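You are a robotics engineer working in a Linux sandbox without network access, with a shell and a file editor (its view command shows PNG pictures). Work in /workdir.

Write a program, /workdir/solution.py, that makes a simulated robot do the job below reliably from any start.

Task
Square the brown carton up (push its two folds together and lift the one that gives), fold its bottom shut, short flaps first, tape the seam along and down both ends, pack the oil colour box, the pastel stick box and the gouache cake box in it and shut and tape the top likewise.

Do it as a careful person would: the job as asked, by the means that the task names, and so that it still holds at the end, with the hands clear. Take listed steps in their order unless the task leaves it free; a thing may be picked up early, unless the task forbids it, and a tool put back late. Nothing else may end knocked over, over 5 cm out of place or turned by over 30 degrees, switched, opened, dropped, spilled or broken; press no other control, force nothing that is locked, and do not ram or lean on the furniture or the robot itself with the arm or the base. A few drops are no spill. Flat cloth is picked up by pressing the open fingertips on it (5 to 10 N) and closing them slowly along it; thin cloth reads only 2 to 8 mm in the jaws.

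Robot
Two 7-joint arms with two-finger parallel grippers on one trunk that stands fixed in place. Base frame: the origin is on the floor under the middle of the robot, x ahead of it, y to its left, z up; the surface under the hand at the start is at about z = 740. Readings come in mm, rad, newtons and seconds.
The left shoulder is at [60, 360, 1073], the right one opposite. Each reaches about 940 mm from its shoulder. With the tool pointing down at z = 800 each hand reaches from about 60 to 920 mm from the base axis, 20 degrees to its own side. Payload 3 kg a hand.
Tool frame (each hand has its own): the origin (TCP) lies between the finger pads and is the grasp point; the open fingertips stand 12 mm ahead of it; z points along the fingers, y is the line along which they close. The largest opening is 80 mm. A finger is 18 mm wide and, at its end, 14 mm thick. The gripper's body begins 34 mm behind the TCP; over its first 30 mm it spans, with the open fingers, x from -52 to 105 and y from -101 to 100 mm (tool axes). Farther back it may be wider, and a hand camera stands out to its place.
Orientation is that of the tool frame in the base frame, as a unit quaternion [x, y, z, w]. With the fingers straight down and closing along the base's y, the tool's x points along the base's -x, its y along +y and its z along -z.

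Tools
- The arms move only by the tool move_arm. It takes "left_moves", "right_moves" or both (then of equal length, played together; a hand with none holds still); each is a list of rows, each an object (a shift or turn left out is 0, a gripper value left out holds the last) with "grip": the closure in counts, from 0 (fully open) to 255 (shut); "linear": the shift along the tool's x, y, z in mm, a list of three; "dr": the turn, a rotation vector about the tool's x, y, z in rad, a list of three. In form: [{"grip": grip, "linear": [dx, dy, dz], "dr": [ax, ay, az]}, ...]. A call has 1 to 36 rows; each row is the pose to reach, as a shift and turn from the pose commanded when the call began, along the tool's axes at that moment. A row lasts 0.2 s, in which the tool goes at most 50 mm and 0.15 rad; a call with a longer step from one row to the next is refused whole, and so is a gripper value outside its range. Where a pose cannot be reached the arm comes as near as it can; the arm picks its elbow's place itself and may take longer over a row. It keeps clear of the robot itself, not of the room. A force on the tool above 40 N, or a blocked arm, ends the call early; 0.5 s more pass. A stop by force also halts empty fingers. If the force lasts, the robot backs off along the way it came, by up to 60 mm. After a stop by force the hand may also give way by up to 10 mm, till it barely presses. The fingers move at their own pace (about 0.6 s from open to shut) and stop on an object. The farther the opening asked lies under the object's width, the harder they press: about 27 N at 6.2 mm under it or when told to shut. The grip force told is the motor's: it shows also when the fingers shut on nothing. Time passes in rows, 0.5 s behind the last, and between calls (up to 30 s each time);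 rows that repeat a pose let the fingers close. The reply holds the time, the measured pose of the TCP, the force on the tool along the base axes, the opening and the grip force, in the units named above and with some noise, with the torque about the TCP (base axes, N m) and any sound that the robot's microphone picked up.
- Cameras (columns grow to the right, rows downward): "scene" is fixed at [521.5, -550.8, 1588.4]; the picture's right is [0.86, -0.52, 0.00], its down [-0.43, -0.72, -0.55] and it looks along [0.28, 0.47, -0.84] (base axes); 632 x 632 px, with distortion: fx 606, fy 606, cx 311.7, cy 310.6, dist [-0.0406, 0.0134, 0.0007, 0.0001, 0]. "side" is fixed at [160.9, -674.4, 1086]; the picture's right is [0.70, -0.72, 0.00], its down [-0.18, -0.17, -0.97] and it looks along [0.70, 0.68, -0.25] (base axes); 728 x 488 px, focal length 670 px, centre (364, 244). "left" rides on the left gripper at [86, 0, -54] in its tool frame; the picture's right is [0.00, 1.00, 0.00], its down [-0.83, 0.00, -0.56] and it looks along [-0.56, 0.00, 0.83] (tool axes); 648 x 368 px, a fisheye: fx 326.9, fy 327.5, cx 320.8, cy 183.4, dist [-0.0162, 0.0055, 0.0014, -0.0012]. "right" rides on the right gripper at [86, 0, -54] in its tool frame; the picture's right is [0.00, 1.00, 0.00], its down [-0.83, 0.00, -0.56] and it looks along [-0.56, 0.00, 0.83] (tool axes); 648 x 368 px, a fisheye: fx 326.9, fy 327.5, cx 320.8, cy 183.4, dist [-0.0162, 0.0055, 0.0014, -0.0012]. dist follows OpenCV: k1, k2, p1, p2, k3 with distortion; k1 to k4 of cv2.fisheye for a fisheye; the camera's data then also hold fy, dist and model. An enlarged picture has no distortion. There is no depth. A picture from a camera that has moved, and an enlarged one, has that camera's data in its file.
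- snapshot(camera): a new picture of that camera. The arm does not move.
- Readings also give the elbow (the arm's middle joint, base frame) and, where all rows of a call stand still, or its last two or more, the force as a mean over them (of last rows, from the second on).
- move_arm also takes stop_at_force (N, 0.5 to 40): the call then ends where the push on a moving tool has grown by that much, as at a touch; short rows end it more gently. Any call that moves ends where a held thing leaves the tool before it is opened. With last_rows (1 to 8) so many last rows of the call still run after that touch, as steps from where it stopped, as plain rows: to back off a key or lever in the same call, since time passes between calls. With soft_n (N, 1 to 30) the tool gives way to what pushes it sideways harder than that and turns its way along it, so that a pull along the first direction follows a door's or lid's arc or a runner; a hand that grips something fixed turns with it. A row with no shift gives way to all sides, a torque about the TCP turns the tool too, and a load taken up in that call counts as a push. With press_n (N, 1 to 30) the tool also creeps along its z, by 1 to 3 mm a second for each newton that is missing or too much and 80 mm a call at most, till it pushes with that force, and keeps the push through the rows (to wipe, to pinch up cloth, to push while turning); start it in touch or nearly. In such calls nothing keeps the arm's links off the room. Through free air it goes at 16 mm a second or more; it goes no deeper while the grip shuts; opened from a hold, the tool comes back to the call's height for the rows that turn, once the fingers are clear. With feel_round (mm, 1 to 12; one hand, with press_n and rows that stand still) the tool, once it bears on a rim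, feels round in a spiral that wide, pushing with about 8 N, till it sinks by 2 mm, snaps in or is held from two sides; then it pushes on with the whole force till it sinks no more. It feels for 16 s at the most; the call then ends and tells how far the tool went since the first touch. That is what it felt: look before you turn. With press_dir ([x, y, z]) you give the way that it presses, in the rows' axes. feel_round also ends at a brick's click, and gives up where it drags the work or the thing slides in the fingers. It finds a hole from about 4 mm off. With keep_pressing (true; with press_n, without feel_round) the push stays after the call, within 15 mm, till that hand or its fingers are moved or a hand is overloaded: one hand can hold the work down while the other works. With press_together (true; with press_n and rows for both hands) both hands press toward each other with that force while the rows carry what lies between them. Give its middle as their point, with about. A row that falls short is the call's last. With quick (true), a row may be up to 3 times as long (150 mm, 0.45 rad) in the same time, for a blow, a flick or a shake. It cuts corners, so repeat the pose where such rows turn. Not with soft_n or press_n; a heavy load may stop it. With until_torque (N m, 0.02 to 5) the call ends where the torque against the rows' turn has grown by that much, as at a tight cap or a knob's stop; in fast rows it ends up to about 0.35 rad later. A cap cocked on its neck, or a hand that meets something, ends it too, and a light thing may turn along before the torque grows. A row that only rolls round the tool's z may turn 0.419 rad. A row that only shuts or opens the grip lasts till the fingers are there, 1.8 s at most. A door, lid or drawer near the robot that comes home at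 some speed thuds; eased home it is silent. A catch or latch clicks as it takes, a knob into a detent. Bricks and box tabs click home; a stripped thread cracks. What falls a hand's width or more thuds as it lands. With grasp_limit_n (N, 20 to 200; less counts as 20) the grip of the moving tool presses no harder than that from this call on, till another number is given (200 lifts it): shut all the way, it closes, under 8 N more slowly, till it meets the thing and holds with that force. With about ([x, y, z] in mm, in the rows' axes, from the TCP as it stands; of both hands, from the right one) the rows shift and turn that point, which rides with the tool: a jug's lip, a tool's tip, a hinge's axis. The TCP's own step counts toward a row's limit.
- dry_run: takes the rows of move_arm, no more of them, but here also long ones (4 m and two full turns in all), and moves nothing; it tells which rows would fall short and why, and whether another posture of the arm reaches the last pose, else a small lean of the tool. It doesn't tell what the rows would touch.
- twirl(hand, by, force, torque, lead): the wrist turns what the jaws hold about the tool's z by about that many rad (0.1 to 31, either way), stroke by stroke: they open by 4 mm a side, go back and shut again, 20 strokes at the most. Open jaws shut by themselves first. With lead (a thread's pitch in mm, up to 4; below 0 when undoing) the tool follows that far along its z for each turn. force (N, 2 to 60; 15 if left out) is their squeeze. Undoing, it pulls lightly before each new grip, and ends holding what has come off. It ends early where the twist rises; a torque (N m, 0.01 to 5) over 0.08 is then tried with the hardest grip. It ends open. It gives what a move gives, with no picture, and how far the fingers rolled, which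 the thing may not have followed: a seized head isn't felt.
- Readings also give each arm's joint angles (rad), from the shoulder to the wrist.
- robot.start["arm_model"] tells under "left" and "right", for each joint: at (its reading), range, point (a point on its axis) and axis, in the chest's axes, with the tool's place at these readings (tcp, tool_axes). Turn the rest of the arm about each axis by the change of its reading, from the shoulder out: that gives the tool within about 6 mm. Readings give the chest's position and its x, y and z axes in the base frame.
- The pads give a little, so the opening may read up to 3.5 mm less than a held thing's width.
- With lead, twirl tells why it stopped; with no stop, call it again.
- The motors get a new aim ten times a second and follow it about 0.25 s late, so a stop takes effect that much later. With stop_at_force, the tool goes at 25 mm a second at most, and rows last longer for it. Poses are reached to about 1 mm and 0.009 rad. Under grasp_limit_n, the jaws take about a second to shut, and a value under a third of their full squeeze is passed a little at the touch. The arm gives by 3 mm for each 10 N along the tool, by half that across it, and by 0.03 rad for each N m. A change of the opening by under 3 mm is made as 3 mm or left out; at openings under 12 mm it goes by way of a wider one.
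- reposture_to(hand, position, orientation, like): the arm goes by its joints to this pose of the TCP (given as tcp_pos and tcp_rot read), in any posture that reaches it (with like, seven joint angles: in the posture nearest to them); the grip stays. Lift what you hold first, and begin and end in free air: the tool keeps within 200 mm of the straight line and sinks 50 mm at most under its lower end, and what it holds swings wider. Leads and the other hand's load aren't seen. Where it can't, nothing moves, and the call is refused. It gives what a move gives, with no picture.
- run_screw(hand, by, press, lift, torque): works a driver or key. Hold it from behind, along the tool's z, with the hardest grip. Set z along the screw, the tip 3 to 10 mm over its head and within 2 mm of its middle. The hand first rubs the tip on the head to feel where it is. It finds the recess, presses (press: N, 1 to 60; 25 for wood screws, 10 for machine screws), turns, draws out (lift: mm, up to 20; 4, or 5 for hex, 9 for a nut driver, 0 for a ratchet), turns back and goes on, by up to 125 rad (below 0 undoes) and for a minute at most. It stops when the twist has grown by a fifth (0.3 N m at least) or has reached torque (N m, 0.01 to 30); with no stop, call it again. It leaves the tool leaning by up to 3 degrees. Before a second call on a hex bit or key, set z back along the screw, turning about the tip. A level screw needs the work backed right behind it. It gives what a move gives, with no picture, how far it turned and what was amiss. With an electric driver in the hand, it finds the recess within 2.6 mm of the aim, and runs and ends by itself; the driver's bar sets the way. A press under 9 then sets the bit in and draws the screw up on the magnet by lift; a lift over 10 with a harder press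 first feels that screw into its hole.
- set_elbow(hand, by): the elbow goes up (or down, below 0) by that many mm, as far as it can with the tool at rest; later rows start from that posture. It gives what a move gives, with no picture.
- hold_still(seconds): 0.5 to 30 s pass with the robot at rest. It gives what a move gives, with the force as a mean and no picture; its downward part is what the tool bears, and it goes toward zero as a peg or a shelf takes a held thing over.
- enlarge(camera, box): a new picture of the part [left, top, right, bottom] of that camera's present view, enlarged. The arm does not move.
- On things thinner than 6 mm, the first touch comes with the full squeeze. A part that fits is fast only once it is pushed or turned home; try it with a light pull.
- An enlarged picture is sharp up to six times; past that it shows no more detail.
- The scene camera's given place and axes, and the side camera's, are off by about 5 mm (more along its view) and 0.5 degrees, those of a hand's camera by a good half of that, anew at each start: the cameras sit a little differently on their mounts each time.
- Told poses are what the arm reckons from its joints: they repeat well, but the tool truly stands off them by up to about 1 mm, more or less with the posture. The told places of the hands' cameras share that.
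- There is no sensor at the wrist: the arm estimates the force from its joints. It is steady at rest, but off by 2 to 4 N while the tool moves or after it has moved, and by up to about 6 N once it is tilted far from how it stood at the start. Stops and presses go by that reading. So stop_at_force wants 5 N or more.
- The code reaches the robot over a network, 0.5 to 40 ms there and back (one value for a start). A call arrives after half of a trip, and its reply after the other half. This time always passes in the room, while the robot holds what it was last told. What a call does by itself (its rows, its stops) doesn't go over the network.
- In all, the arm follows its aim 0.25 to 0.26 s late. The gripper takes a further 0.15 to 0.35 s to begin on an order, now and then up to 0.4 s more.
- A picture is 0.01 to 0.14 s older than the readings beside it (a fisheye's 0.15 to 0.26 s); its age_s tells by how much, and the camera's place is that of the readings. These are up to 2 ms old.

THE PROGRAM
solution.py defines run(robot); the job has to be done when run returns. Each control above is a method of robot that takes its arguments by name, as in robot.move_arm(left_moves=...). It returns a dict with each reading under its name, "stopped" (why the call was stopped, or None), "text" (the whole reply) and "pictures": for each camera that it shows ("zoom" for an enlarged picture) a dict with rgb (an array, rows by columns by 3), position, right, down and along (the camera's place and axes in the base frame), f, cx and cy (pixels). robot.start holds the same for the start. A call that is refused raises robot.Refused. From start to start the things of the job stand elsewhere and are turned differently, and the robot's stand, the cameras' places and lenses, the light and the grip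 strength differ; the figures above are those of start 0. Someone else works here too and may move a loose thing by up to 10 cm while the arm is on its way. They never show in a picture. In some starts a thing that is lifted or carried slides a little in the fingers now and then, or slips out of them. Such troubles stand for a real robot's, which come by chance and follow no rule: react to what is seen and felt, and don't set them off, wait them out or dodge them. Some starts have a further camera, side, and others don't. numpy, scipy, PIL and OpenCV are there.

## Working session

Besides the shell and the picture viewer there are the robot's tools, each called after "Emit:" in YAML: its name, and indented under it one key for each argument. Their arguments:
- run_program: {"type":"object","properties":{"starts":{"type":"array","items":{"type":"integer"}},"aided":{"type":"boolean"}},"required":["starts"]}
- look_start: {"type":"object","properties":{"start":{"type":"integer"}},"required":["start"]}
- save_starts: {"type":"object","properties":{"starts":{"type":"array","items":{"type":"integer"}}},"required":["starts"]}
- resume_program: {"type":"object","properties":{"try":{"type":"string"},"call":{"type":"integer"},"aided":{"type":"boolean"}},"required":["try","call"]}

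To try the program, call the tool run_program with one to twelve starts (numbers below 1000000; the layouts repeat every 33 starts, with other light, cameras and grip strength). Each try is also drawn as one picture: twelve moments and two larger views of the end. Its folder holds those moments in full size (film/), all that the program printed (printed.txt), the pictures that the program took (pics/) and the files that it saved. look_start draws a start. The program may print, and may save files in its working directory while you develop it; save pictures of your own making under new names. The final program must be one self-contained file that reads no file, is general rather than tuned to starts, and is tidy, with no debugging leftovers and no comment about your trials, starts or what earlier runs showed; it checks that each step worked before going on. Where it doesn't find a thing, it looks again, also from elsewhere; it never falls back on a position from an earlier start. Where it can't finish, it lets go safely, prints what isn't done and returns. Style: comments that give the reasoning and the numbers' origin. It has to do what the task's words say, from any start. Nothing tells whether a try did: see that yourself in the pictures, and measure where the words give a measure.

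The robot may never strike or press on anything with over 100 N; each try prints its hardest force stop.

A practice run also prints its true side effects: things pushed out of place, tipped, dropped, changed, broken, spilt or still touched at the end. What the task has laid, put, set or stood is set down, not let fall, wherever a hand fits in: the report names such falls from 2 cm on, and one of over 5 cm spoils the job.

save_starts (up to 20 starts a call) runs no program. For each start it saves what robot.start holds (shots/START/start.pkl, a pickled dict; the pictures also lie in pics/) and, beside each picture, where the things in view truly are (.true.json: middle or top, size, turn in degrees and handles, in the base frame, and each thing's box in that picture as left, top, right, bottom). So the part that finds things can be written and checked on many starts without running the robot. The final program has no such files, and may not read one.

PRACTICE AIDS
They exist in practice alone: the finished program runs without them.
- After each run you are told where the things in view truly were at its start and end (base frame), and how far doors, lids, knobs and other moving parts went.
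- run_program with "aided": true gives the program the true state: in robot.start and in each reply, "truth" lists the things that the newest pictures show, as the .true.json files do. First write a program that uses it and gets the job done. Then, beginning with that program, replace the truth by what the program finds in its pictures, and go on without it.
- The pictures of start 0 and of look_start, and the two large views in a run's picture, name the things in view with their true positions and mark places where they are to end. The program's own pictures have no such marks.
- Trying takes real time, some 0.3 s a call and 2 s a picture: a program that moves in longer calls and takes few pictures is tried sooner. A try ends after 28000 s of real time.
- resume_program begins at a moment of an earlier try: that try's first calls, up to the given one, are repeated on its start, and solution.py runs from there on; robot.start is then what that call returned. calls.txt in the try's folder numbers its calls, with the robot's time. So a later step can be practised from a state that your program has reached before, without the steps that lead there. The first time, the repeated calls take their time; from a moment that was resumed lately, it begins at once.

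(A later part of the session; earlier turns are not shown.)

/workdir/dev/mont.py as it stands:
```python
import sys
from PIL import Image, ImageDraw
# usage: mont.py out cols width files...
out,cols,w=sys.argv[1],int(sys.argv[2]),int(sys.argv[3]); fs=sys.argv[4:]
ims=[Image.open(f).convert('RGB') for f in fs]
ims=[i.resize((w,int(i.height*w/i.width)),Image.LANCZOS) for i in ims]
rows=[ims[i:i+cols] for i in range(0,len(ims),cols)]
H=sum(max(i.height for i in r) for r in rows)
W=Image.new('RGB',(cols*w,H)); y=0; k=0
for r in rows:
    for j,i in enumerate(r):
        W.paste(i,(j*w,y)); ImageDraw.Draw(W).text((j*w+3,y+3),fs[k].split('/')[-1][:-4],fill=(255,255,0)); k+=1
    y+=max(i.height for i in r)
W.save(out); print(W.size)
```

```bash
cd /workdir && cat src/a_base.py
```

```text
"""Erect a flat carton, tape its bottom, pack three paint boxes, tape its top.

Lengths are in mm, angles in degrees, forces in N; poses are (position, rotation matrix) in the base frame.
"""
from dataclasses import dataclass, field

import cv2
import numpy as np
from scipy.optimize import least_squares
from scipy.spatial.transform import Rotation

# ---------------------------------------------------------------- the things and the robot

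TABLE = 740.0                      # height of the bench, from the task's description

# The carton. Creases lie in the middle of the card, so they are a card's thickness wider than the inside.
CARD = 3.6
LENGTH, WIDTH = 220.0, 150.0       # walls from crease to crease
END, SIDE = 111.6, 76.6            # from the middle to the hinges of the short and of the long flaps
FLAP = 75.0
WALL = 96.0                        # height of the long walls
SHORT_DROP = 4.0                   # the short flaps are hinged a card's thickness lower, to lie under the long ones
RIM_UPRIGHT = TABLE + CARD / 2 + WALL        # long flaps' hinges, with the carton on its shut bottom
RIM_INVERTED = TABLE + FLAP + 1.0 + WALL     # and with it standing on its open top flaps

# The boxes, lowest of the pile first: length, width, height.
BOXES = {'oil colour box': (125.0, 52.0, 30.0), 'pastel stick box': (95.0, 50.0, 26.0),
         'gouache cake box': (110.0, 44.0, 22.0)}

# The tape gun in its own axes: origin in the middle of its outline, x to the nose, z across its flat sides.
GUN_LEVEL = TABLE + 29.0                     # its middle plane when it lies on its side
GUN_GRIP = np.array([-54.0, -17.5, 0.0])     # on the handle, as near to the roll as the fingers fit
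GUN_ROLLER = np.array([140.5, -51.0, 0.0])
ROLLER_RADIUS = 12.0

TIP = 12.5                         # fingertips ahead of the TCP
FINGER = 9.0                       # half a finger's width
OUTWARD = {'left': 1, 'right': -1}
SHOULDER = {'left': np.array([60.0, 360.0, 1073.0]), 'right': np.array([60.0, -360.0, 1073.0])}
HANDS = ('left', 'right')
DOWN = np.diag([-1.0, 1.0, -1.0])  # fingers down, closing along y, camera on the robot's side
UP = np.array([0.0, 0.0, 1.0])


class Trouble(Exception):
    """A step did not go as planned."""


class Slipped(Trouble):
    """What the fingers held has left them."""


# ---------------------------------------------------------------- geometry

def vec(*values):
    return np.array(values, float)


def unit(v):
    return np.asarray(v, float) / np.linalg.norm(v)


def cos_sin(angle):
    return np.cos(np.radians(angle)), np.sin(np.radians(angle))


def rot(axis, angle):
    return Rotation.from_euler(axis, angle, degrees=True).as_matrix()


def wrap(angle, around=0.0, period=360.0):
    return (angle - around + period / 2) % period - period / 2 + around


def bearing(v):
    return np.degrees(np.arctan2(v[1], v[0]))


def pointing_down(yaw, lean=0.0):
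    """Fingers down, turned by yaw; a positive lean raises the camera's side, a negative one lowers it."""
    return rot('z', yaw) @ rot('y', lean) @ DOWN


def in_reach(hand, position, rotation):
    """Whether the wrist's centre, 210 behind the TCP and 88 toward the arm, stays 10 short of the stretched arm."""
    wrist = position - 210 * rotation[:, 2] - SHOULDER[hand]
    along = wrist @ rotation[:, 2]
    return np.hypot(along, np.sqrt(wrist @ wrist - along ** 2) - 88) < 705


@dataclass
class Place:
    """A point and a turn about the vertical: the axes in which a step's moves are laid out."""
    origin: np.ndarray
    yaw: float

    @property
    def turn(self):
        return rot('z', self.yaw)

    def at(self, x, y, z=0.0):
        return self.origin + self.turn @ vec(x, y, z)

    def pose(self, position, rotation):
        return self.at(*position), self.turn @ rotation

    def local(self, points):
        return (points - self.origin) @ self.turn


@dataclass
class Standing(Place):
    """The carton on end: origin in the middle of its upper rim, x along the seam and away from the robot."""
    skew: float = 0.0                                                # by how much it is out of square
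    flaps: np.ndarray = field(default_factory=lambda: np.zeros(4))   # near, far, right, left; 0 upright, 90 shut


# ---------------------------------------------------------------- the arms

def counts(opening):
    return int(round(255 * (1 - np.clip(opening, 0, 80) / 80)))


class Arms:
    """Moves the hands along poses given in the base frame, and keeps the last readings."""

    def __init__(self, robot):
        self.robot = robot
        self.last = robot.start
        self.aim = {hand: self.pose(hand) for hand in HANDS}     # rows count from the pose last commanded
        self.holding = dict.fromkeys(HANDS, False)
        self.heard = ''

    def pose(self, hand):
        return (np.array(self.last[hand + '_tcp_pos'], float),
                Rotation.from_quat(self.last[hand + '_tcp_rot']).as_matrix())

    def force(self, hand):
        return np.array(self.last[hand + '_contact_force'], float)

    def opening(self, hand):
        return self.last[hand + '_opening']

    def _call(self, method, **arguments):
        self.last = getattr(self.robot, method)(**arguments)
        self.heard += ' '.join(line for line in self.last['text'].split('\n') if line.startswith('heard'))

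    def _steps(self, ways, step, turn):
        """Cuts the hands' ways into rows, so that both reach each of their way points together."""
        here = {hand: self.aim[hand] for hand in ways}
        steps = []
        for points in zip(*ways.values()):
            legs = {}
            for hand, (position, rotation) in zip(ways, points):
                p, r = here[hand]
                here[hand] = (p if position is None else position, r if rotation is None else rotation)
                legs[hand] = (p, here[hand][0] - p, r, Rotation.from_matrix(here[hand][1] @ r.T).as_rotvec())
            n = max(max(np.linalg.norm(shift) / step, np.degrees(np.linalg.norm(spin)) / turn)
                    for _, shift, _, spin in legs.values())
            n = max(1, int(np.ceil(n)))
            steps += [{hand: (p + shift * i / n, Rotation.from_rotvec(spin * i / n).as_matrix() @ r)
                       for hand, (p, shift, r, spin) in legs.items()} for i in range(1, n + 1)]
        return steps

    def _row(self, hand, pose, opening):
        p, r = self.aim[hand]
        row = {'linear': (r.T @ (pose[0] - p)).tolist(), 'dr': Rotation.from_matrix(r.T @ pose[1]).as_rotvec().tolist()}
        return row if opening is None else {**row, 'grip': counts(opening)}

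    def move(self, ways, step=45.0, turn=8.0, opening=None, until_force=None):
        """Plays {hand: [(position, rotation), ...]}, at most step mm and turn degrees a row; None keeps what is.

        With until_force it tells whether a touch ended the move; any other stop raises Trouble.
        """
        steps = self._steps(ways, step, turn)
        options = {} if until_force is None else {'stop_at_force': until_force}
        restarts = 0
        while steps:
            batch = steps[:36]
            rows = {hand + '_moves': [self._row(hand, s[hand], opening) for s in batch] for hand in ways}
            self._call('move_arm', **rows, **options)
            stopped = self.last['stopped'] or ''
            if not stopped and 'out of reach' not in self.last['text']:
                self.aim.update(batch[-1])
                steps = steps[36:]
                continue
            self.aim.update({hand: self.pose(hand) for hand in ways})
            if 'left the tool' in stopped:
                if any(self.holding.values()) or restarts > 3:
                    raise Slipped(stopped)
                # Shut fingers that push card count as holding it, and stop when it parts from them: just go on.
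                restarts += 1
                gaps = [sum(np.linalg.norm(s[hand][0] - self.aim[hand][0]) for hand in ways) for s in batch]
                rest = steps[int(np.argmin(gaps)):]
                steps = self._steps({hand: [s[hand] for s in rest] for hand in ways}, step, turn)
            elif stopped and until_force is not None:
                return True
            else:
                raise Trouble(stopped or 'a pose was out of reach')
        return False

    def go(self, hand, *way, **options):
        return self.move({hand: way}, **options)

    def both(self, pose, *stations, **options):
        """Moves both hands through pose(hand, *station) for each station."""
        return self.move({hand: [pose(hand, *station) for station in stations] for hand in HANDS}, **options)

    def shift(self, hand, by, **options):
        return self.go(hand, (self.aim[hand][0] + by, None), **options)

    def trim(self, *hands):
        """In free air, takes the readings for the aim, so that the arm's small lag is not carried into fine work."""
        self.aim.update({hand: self.pose(hand) for hand in hands})

    def grip(self, hand, opening, limit=None):
        options = {} if limit is None else {'grasp_limit_n': limit}
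        self._call('move_arm', **{hand + '_moves': [{'grip': counts(opening)}]}, **options)

    def rest(self, seconds=0.5):
        self._call('hold_still', seconds=seconds)

    def yaw(self, hand):
        """The yaw of a hand that points down, counted on past 180 as its last joint has it."""
        position, rotation = self.aim[hand]
        by_joint = np.degrees(self.last[hand + '_joint angles'][6]) + bearing(position - SHOULDER[hand])
        return wrap(bearing(rotation[:, 1]) - 90, by_joint)

    def swing(self, hand, position, yaw, lean=0.0):
        """The way to a downward pose that turns the hand the way round that its last joint allows."""
        p0, r0 = self.aim[hand]
        yaw0, lean0 = self.yaw(hand), np.degrees(np.arcsin(r0[2, 0]))
        yaw = wrap(yaw, bearing(position - SHOULDER[hand]) - 45)       # the joint runs from -209 to 119
        return [(p0 + (position - p0) * k, pointing_down(yaw0 + (yaw - yaw0) * k, lean0 + (lean - lean0) * k))
                for k in (1 / 3, 2 / 3, 1)]

    def travel(self, hand, position, yaw, lean=0.0, **options):
        self.go(hand, *self.swing(hand, position, yaw, lean), **options)

    def park(self, *hands):
        """Up and aside, and into the plain elbow-up posture, from which every step's poses are well in range."""
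        for hand in hands:
            side = OUTWARD[hand]
            home, yaw = vec(500, side * 380, 1100), -side * 45
            p = self.aim[hand][0]
            if p[2] < 1000 and in_reach(hand, vec(p[0], p[1], 1000), self.aim[hand][1]):
                self.go(hand, (vec(p[0], p[1], 1000), None))
            self.travel(hand, home, yaw, opening=80)
            if abs(self.last[hand + '_joint angles'][2]) > 0.5:
                self._call('reposture_to', hand=hand, position=home.tolist(),
                           orientation=Rotation.from_matrix(pointing_down(yaw)).as_quat().tolist(),
                           like=[0.0, -0.2, 0.0, 2.2, 0.0, 1.1, np.radians(yaw)])
            self.trim(hand)
```

```bash
cd /workdir && cat src/c_steps.py
```

```text
# ---------------------------------------------------------------- room on the bench

def outline(place, length, width, spacing=8.0):
    """Points all over a rectangle."""
    x, y = np.meshgrid(*(np.linspace(-s / 2, s / 2, int(s / spacing) + 2) for s in (length, width)))
    return place.origin + np.column_stack([x.ravel(), y.ravel(), 0 * x.ravel()]) @ place.turn.T


def clearance(points, rectangles):
    """The least distance, seen from above, from the points to any (place, length, width)."""
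    gaps = [np.linalg.norm(np.maximum(np.abs(place.local(points)[:, :2]) - vec(length, width) / 2, 0), axis=1).min()
            for place, length, width in rectangles]
    return min(gaps, default=1e3)


FLAT_SIZE = (2 * FLAP + WALL + 1.0, LENGTH + WIDTH)
PACK_LEAN = 22.0       # at this lean the hand, 166 across camera and motor, passes between the spread flaps
PACK_OFFSET = 9.0      # and this far toward its camera from the carton's middle it has equal room on both sides
SHELF = 250.0          # boxes wait left of this y, clear of the flat carton and of the hands that turn it over


class Job:
    """The steps of the task. Each looks before it acts and checks what it did."""

    def __init__(self, robot):
        self.arms = Arms(robot)
        self.eyes = Eyes(robot, self.arms)
        self.edge = self.flat = self.gun = self.spot = self.carton = None
        self.boxes = {}

    def survey(self):
        self.edge, self.flat, self.gun, self.boxes = self.eyes.survey()
        # The carton is to stand near the front edge, away from the instruction card, but not so near the robot that
        # the gun's arm is cramped; a little turned, which brings its far end nearer the right shoulder.
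        self.spot = Place(vec(max(self.edge + 126, 625), -75, 0), -6.0)

    # ------------------------------------------------------------ boxes

    def obstacles(self, but):
        things = [(place, *BOXES[name][:2]) for name, place in self.boxes.items() if name != but]
        return things + ([(self.flat, *FLAT_SIZE)] if self.flat else [])

    def box_grasp(self, name, lean, offsets):
        """The left hand's grasp across a box with most room for the fingers: (position, yaw, room), or None."""
        box, (_, width, _) = self.boxes[name], BOXES[name]
        best = None
        for yaw in (box.yaw, box.yaw + 180):
            joint = wrap(yaw - bearing(box.origin - SHOULDER['left']), -45)
            for offset in offsets:
                hand = Place(Place(box.origin, yaw).at(-offset, 0, -3), yaw)     # pads on the upper 15 mm of the box
                if not -198 < joint < 108 or not all(
                        in_reach('left', hand.at(0, 0, z), pointing_down(yaw, lean)) for z in (0, 100)):
                    continue
                fingers = np.vstack([outline(Place(hand.at(0, s * (width / 2 + 19), 0), yaw), 22, 20) for s in (-1, 1)])
                room = clearance(fingers, self.obstacles(name))
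                score = min(room, 8) - 0.1 * abs(offset) - 0.005 * abs(joint + 90)
                if best is None or score > best[0]:
                    best = (score, hand.origin, yaw, room)
        return best and best[1:]

    def any_grasp(self, name):
        for lean in (0.0, PACK_LEAN):
            grasp = self.box_grasp(name, lean, (0, 12, -12, 24, -24))
            if grasp and grasp[2] > 2:
                return lean, (0, 12, -12, 24, -24)
        return None

    def pick(self, name, lean, offsets):
        """Lifts a box with the left hand. Tells how the hand's yaw and place relate to the box; None if it failed."""
        arms, (_, width, _) = self.arms, BOXES[name]
        for _ in range(4):
            grasp = self.box_grasp(name, lean, offsets)
            if not grasp:
                return None
            position, yaw, _ = grasp
            arms.travel('left', position + 100 * UP, yaw, lean, opening=width + 20)
            expected, self.boxes[name] = self.boxes[name], self.eyes.box(name, self.boxes[name])
            if np.linalg.norm(self.boxes[name].origin - expected.origin) < 15:
                break
        grasp = self.box_grasp(name, lean, offsets)
        if not grasp or grasp[2] < 1:
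            return None
        position, yaw, _ = grasp
        arms.trim('left')
        arms.travel('left', position + 32 * UP, yaw, lean)
        if not arms.go('left', (position, None), step=10, until_force=10):
            arms.grip('left', 0, limit=20)           # the gentlest grip there is
            if width - 5.5 < arms.opening('left') < width + 2:
                arms.holding['left'] = True
                try:
                    arms.go('left', (position + 50 * UP, None), step=15)
                    return Place(self.boxes[name].origin, yaw).local(position)
                except Slipped:
                    arms.holding['left'] = False
            arms.grip('left', width + 20)
        arms.go('left', (position + 100 * UP, None))
        self.boxes[name] = self.eyes.box(name, self.boxes[name])
        return None

    def release(self, name, position):
        """Lowers the held box the last bit, gently in case it sits lower in the fingers than thought, and lets go."""
        self.arms.go('left', (position, None), step=5, until_force=7)
        self.arms.holding['left'] = False
        self.arms.grip('left', BOXES[name][1] + 14)

    def shelf_place(self, name):
        """The nearest place on the left that leaves room round the box for the open fingers."""
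        length, width, height = BOXES[name]
        places = [Place(vec(x, y, TABLE + height), 0.0) for y in np.arange(SHELF + 5, SHELF + 300, 15)
                  for x in np.arange(self.edge + 85, 795, 20)]
        return next(p for p in places if clearance(outline(p, length - 20, width + 60), self.obstacles(name)) > 22)

    def is_shelved(self, name):
        box = self.boxes[name]
        grasp = self.box_grasp(name, PACK_LEAN, (PACK_OFFSET,))
        return outline(box, *BOXES[name][:2])[:, 1].min() > SHELF - 35 and grasp and grasp[2] > 5

    def shelve(self, name, lean, offsets):
        held = self.pick(name, lean, offsets)
        if held is None:
            return
        target = self.shelf_place(name)
        yaw = 180.0 if lean or wrap(self.arms.yaw('left') + 90, 45) < 0 else 0.0
        position = Place(target.origin, yaw).at(*held)
        try:
            self.arms.travel('left', position + 50 * UP, yaw, lean)
            self.arms.go('left', (position + 12 * UP, None), step=20)
            self.release(name, position)
            self.boxes[name] = target
        except Slipped:
            self.arms.holding['left'] = False
            self.boxes[name] = Place(self.arms.pose('left')[0] * vec(1, 1, 0) + target.origin[2] * UP, 0.0)
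        self.arms.go('left', (self.arms.aim['left'][0] * vec(1, 1, 0) + 870 * UP, None), opening=80)
        self.boxes[name] = self.eyes.box(name, self.boxes[name])

    def draw_nearer(self, name):
        """Slides a box that cannot be grasped toward the left shoulder, or out of a jam, under a leaning fingertip."""
        arms, box, lean = self.arms, self.boxes[name], 40.0

        def pose(hand, point, heading):
            rotation = pointing_down(heading + 180, lean)
            return point - TIP * rotation[:, 2] + FINGER * rotation[:, 0], rotation

        def plan():
            others, options = self.obstacles(name), []
            for hand in HANDS:
                heading = bearing(box.origin - SHOULDER[hand])
                if not in_reach(hand, *pose(hand, box.origin, heading)):
                    continue
                start_gap = min(clearance(outline(box, *BOXES[name][:2]), others), 6)
                for direction in range(0, 360, 15):
                    for distance in range(15, 200, 15):
                        end = Place(Place(box.origin, direction).at(distance, 0), box.yaw)
                        points = outline(end, *BOXES[name][:2])
                        gap = clearance(points, others)
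                        if (gap < max(start_gap, 1) or not in_reach(hand, *pose(hand, end.origin, heading))
                                or points[:, 0].min() < self.edge + 15 or end.origin[0] > box.origin[0] + 5):
                            break
                        far = np.linalg.norm((end.origin - SHOULDER['left'])[:2])
                        options.append((max(far, 745) - 2 * min(gap, 45) + 0.05 * distance + 20 * (hand == 'right'),
                                        hand, heading, end))
            if not options:
                raise Trouble(f'the {name} can be neither grasped nor slid')
            return min(options, key=lambda option: option[0])[1:]

        hand, heading, _ = plan()
        arms.park('left' if hand == 'right' else 'right')
        above = Place(box.origin, heading).at(-70, 0, 110)
        arms.travel(hand, above, heading + 180, 20, opening=80)
        box = self.boxes[name] = self.eyes.box(name, box, hand)
        planned, heading, end = plan()
        if planned == hand:
            arms.travel(hand, pose(hand, box.origin + 25 * UP, heading)[0], heading + 180, lean, opening=2)
            arms.trim(hand)
            # 3.5 mm give about 8 N: the fingers' friction is twice the bench's, so the box follows.
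            arms.go(hand, pose(hand, box.origin - 3.5 * UP, heading), step=8)
            arms.go(hand, pose(hand, end.origin - 3.5 * UP, heading), step=15)
            arms.go(hand, pose(hand, end.origin + 30 * UP, heading), step=20)
            arms.travel(hand, Place(end.origin, heading).at(-70, 0, 110), heading + 180, 20, opening=80)
            self.boxes[name] = self.eyes.box(name, end, hand)
        if hand == 'right':
            arms.park('right')

    def clear_bench(self):
        """Puts the boxes aside: the carton needs their room, and some lie too far off to be taken as packing needs."""
        for _ in range(14):
            waiting = sorted((name for name in self.boxes if not self.is_shelved(name)),
                             key=lambda name: np.linalg.norm(self.boxes[name].origin - SHOULDER['left']))
            if not waiting:
                return self.arms.park('left')
            ready = [name for name in waiting if self.any_grasp(name)]
            if ready:
                self.shelve(ready[0], *self.any_grasp(ready[0]))
            else:
                self.draw_nearer(waiting[0])
        raise Trouble('the boxes could not be put aside')

    # ------------------------------------------------------------ from flat to standing

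    def lay_out_flat(self):
        """Slides the flat carton under the right hand's fingertips to where each hand has one fold before it."""
        arms = self.arms
        target = Place(vec(max(self.edge + 115, 660), -12, TABLE), 0.0)
        for _ in range(5):
            self.flat = flat = self.eyes.flat(self.flat)
            turn = wrap(target.yaw - flat.yaw)
            if np.linalg.norm(flat.origin - target.origin) < 18 and abs(turn) < 4:
                return
            yaw = 20 - turn / 2
            arms.travel('right', flat.at(0, 0, 60), yaw, opening=80)
            arms.trim('right')
            press = (3 * CARD + TIP - 4.5) * UP       # 4.5 mm into its top layer are about 13 N
            arms.go('right', (flat.origin + press, None), step=12)
            # Its corners swing 222 out, so a large turn is made near the front edge, away from the instruction card.
            pivot = target.origin if abs(turn) < 25 else vec(self.edge + 125, target.origin[1], TABLE)
            arms.go('right', (pivot + press, None), (None, pointing_down(yaw + turn / 2)),
                    (None, pointing_down(yaw + turn)), (target.origin + press, None), step=20, turn=5)
            arms.shift('right', 60 * UP)
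            self.flat = target
        raise Trouble('the flat carton could not be slid into place')

    def square_up(self, squeeze):
        """Pushes the folds together, lifts the one that gives, and opens the sleeve past square.

        A crease springs back to about half of its largest bend, so the sleeve is opened far past 90. For that it
        rests on its lower middle crease as a diamond; its two lower walls rise by `left` and `right` degrees.
        """
        arms = self.arms
        crease = Place(self.flat.at(0, (WIDTH - LENGTH) / 2, 3.5), self.flat.yaw)

        def finger(hand, left, right, press, above=0.0):
            folds = {'left': LENGTH * vec(0, *cos_sin(left)), 'right': WIDTH * vec(0, *cos_sin(180 - right))}
            inward = unit(folds['right'] - folds['left']) * OUTWARD[hand]
            # Past 28 degrees the hand leans out, or its body would meet the upper wall that rises beside it.
            lean = max(0, (right if hand == 'left' else left) - 28)
            rotation = pointing_down(-90 * OUTWARD[hand], -lean)
            on_side = rotation @ vec(FINGER + 3, 0, -9.5 if hand == 'left' else -6)    # the fold bulges by 3
            return crease.pose(folds[hand] + on_side + press * inward + above * UP, rotation)

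        def level(angle, press):
            cos, sin = cos_sin(angle)
            left = np.degrees(np.arctan2(WIDTH * sin, LENGTH + WIDTH * cos))
            return left, angle - left, press

        for hand in HANDS:       # both fingers of a hand stand within the 88 mm that the walls are high
            arms.travel(hand, finger(hand, 0, 1, -14, 70)[0], crease.yaw - 90 * OUTWARD[hand], opening=37)
        arms.trim(*HANDS)
        arms.both(finger, (0, 1, -14, 20))
        arms.both(finger, (0, 1, -14), step=8)
        arms.both(finger, (0, 1, squeeze), step=5)
        arms.both(finger, (4, 1, squeeze), (8, 6, squeeze - 3), level(30, 6), step=10)
        opened = (arms.force('left') - arms.force('right')) @ crease.turn[:, 1] / 2 < 14
        if opened:
            arms.both(finger, level(60, 4), level(90, 3), level(105, 2), level(120, 2), level(136, 2), step=10)
            # Ease it down on its long wall while its spring still holds it between the fingers.
            arms.both(finger, (34, 86, 2), (24, 78, 2), (13, 73, 2), (3, 70, 1), step=10, turn=4)
            arms.both(finger, (3, 68, -30), (3, 68, -45, 40), step=15)
        else:
            arms.both(finger, (3, 2, 3), (0, 1, -14), (0, 1, -14, 70), step=10)
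        arms.park(*HANDS)
        return opened and Place(crease.at(0, LENGTH / 2, -3.5), crease.yaw)

    def stand_up(self, sleeve, angle):
        """Takes the lying sleeve by its upper bottom flap and stands it bottom up, with the seam away from the robot."""
        arms = self.arms
        cos, sin = cos_sin(angle)
        level = rot('y', -90) @ pointing_down(90)           # pointing away from the robot, closing up and down
        depth = 26.0
        grasp = vec(-WALL / 2 - FLAP + depth, -WIDTH * cos, WIDTH * sin + 5)
        arms.travel('right', sleeve.at(-110, -120, 260), 90, opening=50)
        arms.go('right', sleeve.pose(grasp + vec(-65, -100, 70), rot('y', -45) @ pointing_down(90)),
                sleeve.pose(grasp + vec(-60, 0, 0), level))
< truncated lines 275-309 >
...ts body and its camera.
        """
        arms, carton, side = self.arms, self.carton, OUTWARD[hand]
        index = 0 if hand == 'left' else 1
        across = rot('z', carton.skew)
        hinge = vec(-side * END, 0, -SHORT_DROP) + across @ vec(0, side * 33, 0)
        rotation = pointing_down(-90 * side)

        def on_edge(angle, above=0.0):
            cos, sin = cos_sin(angle)
            press = np.interp(angle, (20, 45), (3, 0))
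            point = across @ vec(side * (FLAP * sin - CARD / 2 * cos - 4), 0, FLAP * cos + CARD / 2 * sin)
            return carton.pose(hinge + point + (TIP - press + above) * UP, rotation)

        begin = carton.flaps[index]
        if begin < 30:
            self.make_way(hand)
            arms.travel(hand, on_edge(begin, 35)[0], carton.yaw - 90 * side, opening=2)
            arms.trim(hand)
            arms.go(hand, on_edge(begin, 8), step=20)
            arms.go(hand, *(on_edge(a) for a in np.linspace(begin, 90, 13)), step=8)
            arms.go(hand, *(on_edge(a, 4) for a in (75, 60, 45)), on_edge(45, 80), step=20)
            flaps = carton.flaps.copy()
            flaps[index] = 45
            carton.yaw, carton.skew = carton.yaw + 0.75 * carton.skew, 0.2 * carton.skew
            carton = self.look(flaps)
        # A straight stroke close to the hinge bends it further. Deeper, the camera's stalk would meet the long flap.
        self.make_way(hand)
        stroke = vec(-side * (END - 34), side * 33, -SHORT_DROP)
        arms.travel(hand, carton.at(*(stroke + 110 * UP)), carton.yaw - 90 * side, opening=2)
        arms.trim(hand)
        arms.go(hand, (carton.at(*(stroke + 55 * UP)), None))
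        arms.go(hand, (carton.at(*(stroke - 3 * UP)), None), step=10)
        arms.go(hand, (carton.at(*(stroke + 130 * UP)), None))
        flaps = carton.flaps.copy()
        flaps[index] = 60
        self.look(flaps)

    def centre(self):
        """Takes the long flaps between both open hands, which sets them upright, and slides the carton to its spot."""
        arms, carton = self.arms, self.carton
        spot = Place(self.spot.origin + carton.origin[2] * UP, self.spot.yaw)

        def pusher(hand, place, out, height=60.0):
            rotation = pointing_down(-90 * OUTWARD[hand], -35)
            corner = vec(0, OUTWARD[hand] * (SIDE + CARD / 2 + out), height)
            return place.pose(corner - TIP * rotation[:, 2] + FINGER * rotation[:, 0], rotation)

        clear = 22 - 65 * np.sin(np.radians(min(carton.flaps[2:].min(), 0)))
        arms.move({hand: arms.swing(hand, pusher(hand, carton, clear, 130)[0], carton.yaw - 90 * OUTWARD[hand], -35)
                   for hand in HANDS}, opening=80)
        arms.trim(*HANDS)
        arms.both(pusher, (carton, clear))
        # The flaps come to bear on the short flaps' edges: about 2 degrees in if those stand, 6 if they are creased.
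        squeeze = -11.0 if carton.flaps[:2].min() > 45 else -8.0
        arms.both(pusher, (carton, 0), (carton, squeeze), step=6)
        arms.both(pusher, (spot, squeeze), step=12, turn=2)
        arms.both(pusher, (spot, 15), step=8)
        arms.both(pusher, (spot, 40, 130))
        self.carton = Standing(spot.origin, spot.yaw, carton.skew, carton.flaps)
        self.look([*carton.flaps[:2], 0, 0])

    @staticmethod
    def long_edge(hand, angle, press):
        """The middle of a long flap's free edge as the flap swings in, or a point `press` mm into it."""
        cos, sin = cos_sin(angle)
        reach = FLAP + 1 - press
        return vec(0, OUTWARD[hand] * (SIDE - reach * sin + CARD / 2 * cos), reach * cos + CARD / 2 * sin)

    def fold_long_flaps(self):
        """Folds the long flaps over the short ones, and leaves the left hand pressing on the near end of the seam.

        They jam on the short flaps' edges unless those lie flat, so the left hand holds both of those down at first.
        Their creases take 0.45 N m, so they too are led by their edges, under about 12 N.
        """
        arms, carton = self.arms, self.carton
        slanted = pointing_down(90, -42)

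        def right(angle, press):
            point = self.long_edge('right', angle, press) + vec(70, 0, 0)
            return carton.pose(point - TIP * slanted[:, 2] + np.interp(angle, (40, 90), (-2, 7)) * slanted[:, 0], slanted)

        # The left hand leans 30 toward the robot, out of the gun's way.
        leaning = pointing_down(0, -30)

        def left(angle, press):
            point = self.long_edge('left', angle, press) + vec(-92, 0, 0)
            return carton.pose(point - TIP * leaning[:, 2] - FINGER * leaning[:, 0], leaning)

        def arc(begin, end):
            angles = np.linspace(begin, end, int((end - begin) / 8) + 2)
            return [(a, np.interp(a, (24, 60), (4.5, 0))) for a in angles]

        between = (FLAP * cos_sin(carton.flaps[0])[1] - FLAP * cos_sin(carton.flaps[1])[1]) / 2
        self.make_way('left')
        arms.travel('left', carton.at(between, 33, 120), carton.yaw - 90, opening=80)
        arms.trim('left')
        arms.go('left', (carton.at(between, 33, 62), None))
        arms.go('left', (carton.at(between, 33, 35), None), (carton.at(0, 33, 9), None), step=12)
        arms.travel('right', right(carton.flaps[2], -60)[0], carton.yaw + 90, -42, opening=2)
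        arms.trim('right')
        arms.go('right', right(carton.flaps[2], -10))
        arms.go('right', *(right(*a) for a in arc(carton.flaps[2], 40)), step=6)
        arms.go('left', (carton.at(0, 36, 60), None), (carton.at(-20, 40, 110), None),
                carton.pose(vec(-60, 120, 150), pointing_down(-45)))
        arms.go('right', *(right(*a) for a in arc(40, 88)), step=8)
        arms.shift('right', -5 * UP)
        arms.go('left', left(carton.flaps[3], -50), opening=2)
        arms.trim('left')
        arms.go('left', left(carton.flaps[3], -10))
        arms.go('left', *(left(*a) for a in arc(carton.flaps[3], 90)), step=7)
        arms.shift('left', -6 * UP)
        arms.shift('right', -120 * arms.aim['right'][1][:, 2])
        carton.flaps = vec(90, 90, 90, 90)

    # ------------------------------------------------------------ taping

    def take_gun(self):
        arms = self.arms
        for _ in range(5):
            arms.travel('right', self.gun.at(*GUN_GRIP) + 190 * UP, self.gun.yaw, opening=60)
            expected, self.gun = self.gun, self.eyes.gun(self.gun)
            if np.linalg.norm(self.gun.origin - expected.origin) > 25:
                continue
            grasp = self.gun.at(*GUN_GRIP)
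            arms.travel('right', grasp + 45 * UP, self.gun.yaw)
            arms.trim('right')
            if not arms.go('right', (grasp, pointing_down(self.gun.yaw)), step=10, until_force=20):
                arms.grip('right', 0, limit=200)       # the roller is 200 from the fingers: they need all their force
                if 18 < arms.opening('right') < 26:
                    arms.holding['right'] = True
                    try:
                        arms.go('right', (grasp + 110 * UP, None), step=25)
                        return
                    except Slipped:
                        arms.holding['right'] = False
                arms.grip('right', 60)
            arms.go('right', (grasp + 110 * UP, None))
        raise Trouble('the tape gun could not be picked up')

    def return_gun(self):
        arms, grasp = self.arms, self.gun.at(*GUN_GRIP)
        arms.go('right', (vec(520, -330, 1040), rot('x', 45) @ DOWN), (grasp + 130 * UP, pointing_down(self.gun.yaw)),
                (grasp + 22 * UP, None))
        arms.go('right', (grasp, None), step=5, until_force=8)
        arms.holding['right'] = False
        arms.grip('right', 60)
        arms.shift('right', 150 * UP)

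    def tape(self):
        """Draws the gun up the far wall, along the seam and down the near wall, and tips it onto its blade."""
        arms, carton = self.arms, self.carton
        wall, top, tail = END + CARD / 2, CARD / 2, 60.0

        def gun_at(x, z, pitch, y=-3.0):
            turn = rot('y', pitch) @ rot('x', 90)
            return carton.pose(vec(x, y, z) - turn @ (GUN_ROLLER - GUN_GRIP), turn @ DOWN)

        def rolling(x, z, normal, pitch, push, drag=3.0):
            """The roller pressed on the point (x, z), whose normal stands `normal` degrees up from +x.

            The arm gives 0.3 mm/N, and through the gun's long lever 1.16 mm/N more across that lever: aim past by that.
            """
            cos, sin = cos_sin(normal)
            load = push * vec(cos, sin) + drag * vec(sin, -cos)
            across = vec(*cos_sin(pitch + 9.8)[::-1])
            x, z = vec(x, z) + ROLLER_RADIUS * vec(cos, sin) - 0.3 * load - 1.16 * across * (across @ load)
            return gun_at(x, z, pitch)

        arms.go('right', gun_at(160, 60, 30, -250), gun_at(150, 40, 85, -100), gun_at(145, 20, 85), step=35, turn=7)
        arms.go('right', gun_at(140, 5 - tail, 85), step=25)
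        arms.heard = ''
        arms.go('right', gun_at(117, 5 - tail, 85), step=5)
        arms.go('right', gun_at(117, -5, 85), step=6)
        arms.go('right', gun_at(115, 4, 85), gun_at(110, 8, 85), gun_at(100, 9, 85), step=4)
        arms.go('right', gun_at(20, 9, 85), rolling(-20, top, 90, 85, 6), step=8)
        # The tape holds the flaps now. The left hand clears the seam and pins the carton down beside it.
        slanted = pointing_down(-90, -45)

        def beside(z):
            return carton.pose(vec(0, 56, z) - TIP * slanted[:, 2] - FINGER * slanted[:, 0], slanted)

        arms.shift('left', vec(-10, 0, 30))
        arms.go('left', carton.pose(vec(-110, 130, 90), rot('x', -25) @ pointing_down(-45)),
                carton.pose(vec(0, 110, 60), slanted), beside(12))
        arms.go('left', beside(-3), step=6)
        # Laid flatter, the gun reaches down the near wall with its handle clear of the carton.
        arms.go('right', rolling(-60, top, 90, 60, 6), rolling(-100, top, 90, 35, 6), step=10, turn=3.5)
        arms.go('right', *(rolling(-wall, top, normal, 35, 9) for normal in (90, 120, 150, 180)), step=4)
        arms.go('right', rolling(-END, -tail - 3, 180, 35, 9), step=8)
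        for pitch in (45, 50, 54, 58, 62):
            arms.go('right', rolling(-END, -tail - 3, 180, pitch, 7, 0), step=8, turn=2.3)
            if 'snap' in arms.heard:
                break
        arms.go('right', gun_at(-165, -tail, 45), gun_at(-170, 60, 30), step=20)
        arms.shift('left', vec(0, 60, 90))

    def shut_and_tape(self):
        for hand in ('right', 'left'):
            self.crease_short_flap(hand)
        self.centre()
        self.fold_long_flaps()
        self.take_gun()
        self.tape()
        self.arms.park('left')
        self.return_gun()
        self.look()

    # ------------------------------------------------------------ turning over and packing

    def turn_over(self):
        """Squeezes the long walls between both open hands and rolls the carton end over end."""
        arms, carton = self.arms, self.carton
        before = 866.0
        after = RIM_INVERTED + CARD / 2 + TABLE - before

        def palm(hand, place, height, roll, slope, out):
            side = OUTWARD[hand]
            # Camera below at first, above in the end; the wrist slopes up either way, to keep the arm off the bench.
            rotation = rot('y', roll) @ pointing_down(-90 * side, -90) @ rot('y', slope if roll < 90 else -slope)
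            point = vec(0, side * (SIDE + CARD / 2 + out + FINGER * cos_sin(slope)[1]), height - place.origin[2])
            return place.pose(point - TIP * rotation[:, 2], rotation)

        arms.move({hand: arms.swing(hand, carton.at(0, OUTWARD[hand] * 190, 60), carton.yaw - 90 * OUTWARD[hand], -45)
                   for hand in HANDS}, opening=80)
        arms.both(palm, (carton, before + 40, 0, 20, 60), (carton, before, 0, 20, 15))
        arms.trim(*HANDS)
        squeeze = -4.0                 # about 10 N from each side, ten times the carton's weight
        arms.both(palm, (carton, before, 0, 20, squeeze), step=4)
        # Its corners swing 165 from the fingers' line.
        arms.both(palm, (carton, 925, 0, 0, squeeze), step=15, turn=4)
        arms.both(palm, (carton, 925, 90, 0, squeeze), (carton, 925, 180, 0, squeeze), turn=6)
        arms.both(palm, (self.spot, 860, 180, 20, squeeze), step=15, turn=3)
        arms.both(palm, (self.spot, after + 10, 180, 20, squeeze), step=15)
        arms.both(palm, (self.spot, after - 3, 180, 20, squeeze), step=4)
        arms.both(palm, (self.spot, after, 180, 20, 30), step=8)
        arms.both(palm, (self.spot, 960, 180, 10, 90), (self.spot, 1020, 91, 0, 110), (self.spot, 1020, 0, 50, 110))
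        self.carton = Standing(self.spot.origin + RIM_UPRIGHT * UP, self.spot.yaw)
        self.look()

    def spread_long_flaps(self):
        """Bends both long flaps out to 52 at once, so that they stay out at over 20 and let a hand in."""
        arms, carton = self.arms, self.carton

        def spreader(hand, y, z):
            rotation = pointing_down(-90 * OUTWARD[hand], -10)
            return carton.pose(vec(0, OUTWARD[hand] * y, z) - TIP * rotation[:, 2] - FINGER * rotation[:, 0], rotation)

        arms.move({hand: arms.swing(hand, spreader(hand, 64, 110)[0], carton.yaw - 90 * OUTWARD[hand], -10)
                   for hand in HANDS}, opening=80)
        arms.both(spreader, (64, 55), step=20)
        arms.both(spreader, (75, 55), (100, 48), (122, 33), step=8)
        arms.both(spreader, (100, 48), (75, 60), (75, 110), (150, 170))
        self.look([0, 0, -23, -23])

    def pack(self):
        """Piles the boxes across the carton's middle: there the hand fits in, and the short flaps swing past them."""
        arms = self.arms
        floor = TABLE + CARD
        for name, (_, _, height) in BOXES.items():
            arms.park('right')
            arms.travel('left', vec(650, 250, 1000), -110, PACK_LEAN)
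            held = None
            for _ in range(4):
                held = self.pick(name, PACK_LEAN, (PACK_OFFSET,))
                if held is not None:
                    break
            if held is None:
                raise Trouble(f'the {name} could not be picked up')
            carton = self.carton
            # The hand cannot go below 779 without touching the walls: the lowest box is let go 8 mm short.
            position = carton.at(0, PACK_OFFSET) * vec(1, 1, 0) + max(779, floor + height + held[2]) * UP
            arms.shift('left', (975 - arms.aim['left'][0][2]) * UP)
            arms.travel('left', position * vec(1, 1, 0) + 975 * UP, carton.yaw - 90, PACK_LEAN)
            arms.trim('left')
            arms.go('left', (position + 15 * UP, pointing_down(carton.yaw - 90, PACK_LEAN)), step=15)
            self.release(name, position)
            arms.go('left', (position * vec(1, 1, 0) + 980 * UP, None), step=25)
            del self.boxes[name]
            floor += height
            self.look()
        self.centre()
```

```bash
cd /workdir && cat src/b_truth.py src/z_dev.py src/y_run.py; cat dev/m dev/lg dev/last.sh
```

```text
class Eyes:
    def __init__(self, robot, arms):
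        self.robot, self.arms, self.n = robot, arms, 0

    def shoot(self, kind, hands, guess=None):
        T, P = {}, []
        for h in hands:
            r = self.robot.snapshot(camera=h); T.update(things(r)); P.append({**r['pictures'][h], 'tool': self.arms.pose(h), 'hand': h})
        self.n += 1
        os.makedirs('obs', exist_ok=True)
        pickle.dump(dict(kind=kind, pics=P, truth=T, guess=plain(guess), t=self.arms.last['t']), open(f'obs/{self.n:03d}_{kind}.pkl', 'wb'))
        return T

    def as_box(self, t):
        return Place(vec(*t['centre'][:2], t['foot_top_z'][1]), t['yaw'])

    def as_flat(self, T):
        c = T['brown carton']; yaw = c['yaw'] + 90
        return Place(Place(vec(*c['centre'][:2], TABLE), yaw).at(0, -75), yaw)

    def survey(self):
        arms = self.arms; T = {}
        for h in HANDS:
            arms.shift(h, (1120 - arms.aim[h][0][2]) * UP)
        for k, (x, y, z, yaw) in enumerate(((470, 230, 1180, 0), (640, 60, 1080, -90), (600, 200, 1130, -150))):
            arms.move({h: arms.swing(h, vec(x, -90 + OUTWARD[h] * (y + 90), z), (yaw if h == 'left' else -yaw if yaw > -100 else -140), 0 if yaw > -100 else 10) for h in HANDS}, opening=80)
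            T.update(self.shoot('survey', HANDS))
        g = T['red tape gun']; s = int(os.getcwd().split('start')[-1]) % 33
        edge = EDGES[s]
        arms.park(*HANDS)
        return edge, self.as_flat(T), Place(vec(*g['centre']), g['yaw']), {n: self.as_box(T[n]) for n in BOXES}

    def box(self, name, guess, hand='left'):
        T = self.shoot('box', [hand], guess)
        if name not in T:
            self.arms.park(hand); T = self.shoot('box', HANDS, guess)
        return self.as_box(T[name])

    def gun(self, guess):
        g = self.shoot('gun', ['right'], guess)['red tape gun']
        return Place(vec(*g['centre']), g['yaw'])

    def hover(self, place, z):
        arms = self.arms
        arms.move({h: arms.swing(h, place.at(-50, OUTWARD[h] * 140) * vec(1, 1, 0) + z * UP, place.yaw - 90 * OUTWARD[h]) for h in HANDS}, opening=80)

    def flat(self, guess):
        self.arms.travel('right', guess.origin + vec(-130, 0, 330), 0, opening=80)
        return self.as_flat(self.shoot('flat', ['right'], guess))

    def lying(self, guess):
        self.hover(Place(guess.at(0, 30), guess.yaw), 1120)
        T = self.shoot('lying', HANDS, guess); c = T['brown carton']
        return Place(vec(*c['centre'][:2], TABLE), c['yaw'] + 90), T['brown carton right wall']['now']

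    def standing(self, guess):
        self.hover(guess, guess.origin[2] + 255)
        T = self.shoot('standing', HANDS, guess)
        P = lambda n: vec(*T['brown carton' + n]['centre'])
        f, k = P(''), P(' back wall'); c = (f + k) / 2; es = (f - k) * np.sign((f - k)[1])
        if 'brown carton right wall' in T and 'brown carton left wall' in T:
            ex = P(' right wall') - P(' left wall')
        else: ex = rot('z', T['brown carton']['yaw'])[:, 0]
        yaw = wrap(bearing(ex), 0, 180); end = 'bottom' if c[2] > 830 else 'top'
        out = Standing(vec(c[0], c[1], RIM_INVERTED if end == 'bottom' else RIM_UPRIGHT), yaw, wrap(bearing(es) - 90 - yaw), guess.flaps.copy())
        for w in ('right', 'left', 'back', 'front'):
            t = T.get(f'brown carton {w} {end} flap')
            if t:
                p = out.local(vec(*t['pivot'])); out.flaps[int(p[0] > 0) if w in ('right', 'left') else 2 + int(p[1] > 0)] = t['now']
        print(f"  t={self.arms.last['t']:.0f} standing", out.origin, f'yaw {out.yaw:.1f} skew {out.skew:.1f}', out.flaps)
        return out


# ================= dev only
import json, os, pickle, sys, traceback
np.set_printoptions(precision=1, suppress=True, linewidth=200)
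def things(r):
    t = r.get('truth') or []
    return {x['name']: x for x in (t if isinstance(t, list) else t['things'])}
def brief(T):
    c = T.get('brown carton', {}); g = lambda n: T.get('brown carton ' + n, {}).get('now', np.nan)
    return (f"C{np.array(c.get('centre', [0]), int)} y{c.get('yaw')} t{c.get('tilt')} phi{g('right wall'):.0f} b " + ' '.join(f"{g(w + ' bottom flap'):.0f}" for w in ('right', 'left', 'back', 'front'))
            + ' t ' + ' '.join(f"{g(w + ' top flap'):.0f}" for w in ('right', 'left', 'back', 'front')))
_call0 = Arms._call
def _call(self, method, **a):
    _call0(self, method, **a)
    f = sys._getframe(1)
    while f.f_back and not isinstance(f.f_locals.get('self'), (Job, Eyes)): f = f.f_back
    hs = [h for h in HANDS if h + '_moves' in a or a.get('hand') == h] or HANDS
    extra = [l[:140] for l in self.last['text'].split('\n') if not l.startswith(('t:', 'left_', 'left j', 'right_', 'right j', 'chest', 'stops so'))]
    qs = lambda h: min(min(q - lo, hi - q) for q, lo, hi in zip(np.degrees(self.last[h + '_joint angles']), (-166, -101, -166, 4, -166, -35, -211), (166, 101, 166, 176, 166, 181, 121)))
    with open('log.txt', 'a') as o:
        print(f"{self.last['t']:.1f} {f.f_code.co_name}:{f.f_lineno}", *[f"{h[0].upper()}{self.pose(h)[0]}F{self.force(h)}o{self.opening(h):.0f}m{qs(h):.0f}" for h in hs], brief(things(self.last)) if 'truth' in self.last else '', *extra, file=o)
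Arms._call = _call
def keep(job, stage):
    st = {k: v for k, v in job.__dict__.items() if k not in ('arms', 'eyes')}
    st = dict(stage=stage, t=job.arms.last['t'], job=plain(st), aim=dict(job.arms.aim), holding=dict(job.arms.holding), eyes=plain(getattr(job.eyes, 'state', lambda: {})()),
              pos=[job.arms.pose(h)[0] for h in HANDS])
    with open('/workdir/tmp/states.pkl', 'ab') as o: pickle.dump(st, o)
    print(f"== {stage} at t={st['t']:.1f}")
def plain(x):
    if isinstance(x, Place): return ('@', type(x).__name__, dict(x.__dict__))
    if isinstance(x, dict): return {k: plain(v) for k, v in x.items()}
    return x
def unplain(x):
    if isinstance(x, tuple) and len(x) == 3 and isinstance(x[0], str) and x[0] == '@': return globals()[x[1]](**x[2])
    if isinstance(x, dict): return {k: unplain(v) for k, v in x.items()}
    return x
def restore(job):
    if job.arms.last['t'] < 1: return None
    best = None
    with open('/workdir/tmp/states.pkl', 'rb') as f:
        while True:
            try: st = pickle.load(f)
            except EOFError: break
            d = abs(st['t'] - job.arms.last['t']) * .3 + sum(np.linalg.norm(p - job.arms.pose(h)[0]) for p, h in zip(st['pos'], HANDS))
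            if best is None or d <= best[0] + .05: best = (d, st)
    st = best[1]; print('restored', st['stage'], 'mismatch', round(best[0], 1))
    job.__dict__.update(unplain(st['job'])); job.arms.aim = st['aim']; job.arms.holding = st['holding']; job.eyes.__dict__.update(unplain(st['eyes']))
    return st['stage']
EDGES=[550,450,450,450,500,450,550,450,500,550,500,500,450,500,550,450,500,500,450,550,450,500,500,500,550,500,550,450,500,450,550,500,450]

STOP = None
def run(robot):
    job = Job(robot); arms = job.arms
    def square():
        job.sleeve = job.square_up(13); assert job.sleeve
        job.flat = None
    def stand():
        s, a = job.eyes.lying(job.sleeve); print('lying', s, a, 'expected', job.sleeve); arms.park(*HANDS)
        job.carton = job.stand_up(s, a); job.look()
    def shorts():
        for h in ('right', 'left'): job.crease_short_flap(h)
    def back():
        arms.park('left'); job.return_gun(); job.look()
    close = [('shorts', shorts), ('centre', job.centre), ('longs', job.fold_long_flaps), ('gun', job.take_gun), ('tape', job.tape), ('back', back)]
    stages = [('survey', job.survey), ('clear', job.clear_bench), ('lay', job.lay_out_flat), ('square', square), ('stand', stand)] + close + \
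             [('flip', job.turn_over), ('spread', job.spread_long_flaps), ('pack', job.pack)] + [(n + '2', f) for n, f in close]
    names = [n for n, _ in stages]; done = restore(job)
    try:
        for n, f in stages[names.index(done) + 1 if done else 0:]:
            f(); keep(job, n)
            if n == STOP: break
    except Exception:
        traceback.print_exc(limit=-4, file=sys.stdout)
#!/bin/bash
# m [stop stage] : aided build
cd /workdir/src; cat a_base.py b_truth.py c_steps.py z_dev.py y_run.py | sed "s/^STOP = None/STOP = '${1:-}'/" > ../solution.py; python3 -m py_compile ../solution.py
#!/bin/bash
# lg run-number [grep pattern] [tail n]
cd /workdir; d=$(ls -d runs/${1}_* | tail -1); grep -E "${2:-.}" $d/log.txt | tail -${3:-30} | sed 's/  */ /g; s/\[ /[/g; s/ \]/]/g' | cut -c1-${4:-260}
#!/bin/bash
# montage of the newest run's own pictures: last.sh cols width [grep pattern]
cd /workdir; d=$(ls -d runs/* | sort -V | tail -1); cd $d/pics; python3 /workdir/dev/mont.py /workdir/tmp/a.png $1 $2 $(ls *.png | grep -v ^000 | grep -E "${3:-.}"); date
```

```bash
cd /workdir && sed -n 268,312p src/c_steps.py; dev/lg 043 . 30 330; ls runs/043*; ls runs/043*/obs
```

```text
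        cos, sin = cos_sin(angle)
        level = rot('y', -90) @ pointing_down(90)           # pointing away from the robot, closing up and down
        depth = 26.0
        grasp = vec(-WALL / 2 - FLAP + depth, -WIDTH * cos, WIDTH * sin + 5)
        arms.travel('right', sleeve.at(-110, -120, 260), 90, opening=50)
        arms.go('right', sleeve.pose(grasp + vec(-65, -100, 70), rot('y', -45) @ pointing_down(90)),
                sleeve.pose(grasp + vec(-60, 0, 0), level))
        arms.go('right', sleeve.pose(grasp, level), step=20)
        arms.grip('right', 0, limit=20)
        if not 1.5 < arms.opening('right') < 6:
            raise Trouble('the flap was missed')
        arms.holding['right'] = True
        # Hanging from the flap it is about 13 out of square; the first short flap will square it and turn it by that.
        place = Place(self.spot.origin, self.spot.yaw + 9)
        foot = place.at(-5, -SIDE, RIM_INVERTED + FLAP - depth)
        arms.go('right', sleeve.pose(grasp + 80 * UP, level), step=30)
        arms.go('right', (vec(foot[0] - 30, 30, 1020), rot('y', -45) @ pointing_down(90)),
                (vec(foot[0] + 15, -20, 1015), pointing_down(90)), (foot + 35 * UP, pointing_down(place.yaw)), step=35, turn=6)
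        arms.go('right', (foot - 8 * UP, None), step=5, until_force=7)
        arms.holding['right'] = False
        arms.grip('right', 34)
        arms.shift('right', 80 * UP)
        return Standing(place.at(10, 0, RIM_INVERTED), place.yaw, -13.0)

    # ------------------------------------------------------------ shutting an end

    def look(self, flaps=None):
        """Measures the standing carton anew; flaps are the angles that they should have by now."""
        if flaps is not None:
            self.carton.flaps = vec(*flaps)
        self.carton = self.eyes.standing(self.carton)
        return self.carton

    def make_way(self, for_hand):
        other = 'right' if for_hand == 'left' else 'left'
        self.arms.go(other, (self.carton.at(-50, OUTWARD[other] * 260, 200), None))

    def crease_short_flap(self, hand):
        """Bends the near (left hand) or far (right hand) short flap in to 120, so that it stays at about 60.

        The empty carton slides under half a newton, so the fingertips bear down on the flap's edge as they lead it.
        The hand works 33 off the middle, where a long flap passes between its body and its camera.
        """
        arms, carton, side = self.arms, self.carton, OUTWARD[hand]
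        index = 0 if hand == 'left' else 1
1.2 survey:279 L[507.9 256.9 1120.5]F[1.3 -0.1 0.4]o80m46 C[675 -85 742] y-90.0 t0 phi2 b -0 0 0 0 t -0 0 0 0
2.1 survey:279 R[575.6 -168.8 1120.1]F[-0.1 0.2 0.3]o80m63 C[675 -85 742] y-90.0 t0 phi2 b -0 0 0 0 t -0 0 0 0
4.4 survey:281 L[470. 230.7 1179.7]F[1.3 -0.6 -0.7]o80m49 R[470.1 -409.9 1180.2]F[2.3 1.6 -0.3]o80m47 C[675 -85 742] y-90.0 t0 phinan b nan nan nan nan t nan nan nan nan
7.3 survey:281 L[639.4 60.2 1080.1]F[0.4 -0.1 1.3]o80m82 R[640.3 -238.9 1079.7]F[0. 0.7 1.4]o80m68 C[675 -85 742] y-90.0 t0 phi2 b -0 0 0 0 t -0 0 0 0
15.4 survey:281 L[600.3 200.4 1130.1]F[0.4 -1.1 -0.2]o80m61 R[600.2 -379.9 1130.5]F[1.8 1.2 -1.1]o80m22 C[675 -85 742] y-90.0 t0 phi2 b -0 nan 0 nan t -0 nan 0 nan
18.9 survey:285 L[500.3 379.9 1100.]F[0.5 0.2 0.4]o80m41 C[675 -85 742] y-90.0 t0 phi2 b -0 nan 0 nan t -0 nan 0 nan
20.7 survey:285 R[582.9 -379.4 1124.7]F[-0.6 0.2 2.2]o80m2 C[675 -85 742] y-90.0 t0 phi2 b -0 nan 0 nan t -0 nan 0 nan right hand out of reach, approached as far as the arm can: row 5 (row 5: joint 2, 7 at its end (1 is at the shoulder); short by 4.0 mm and 0
calls.txt
film
film.png
log.txt
obs
pics
printed.txt
solution.py
001_survey.pkl
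002_survey.pkl
003_survey.pkl
```

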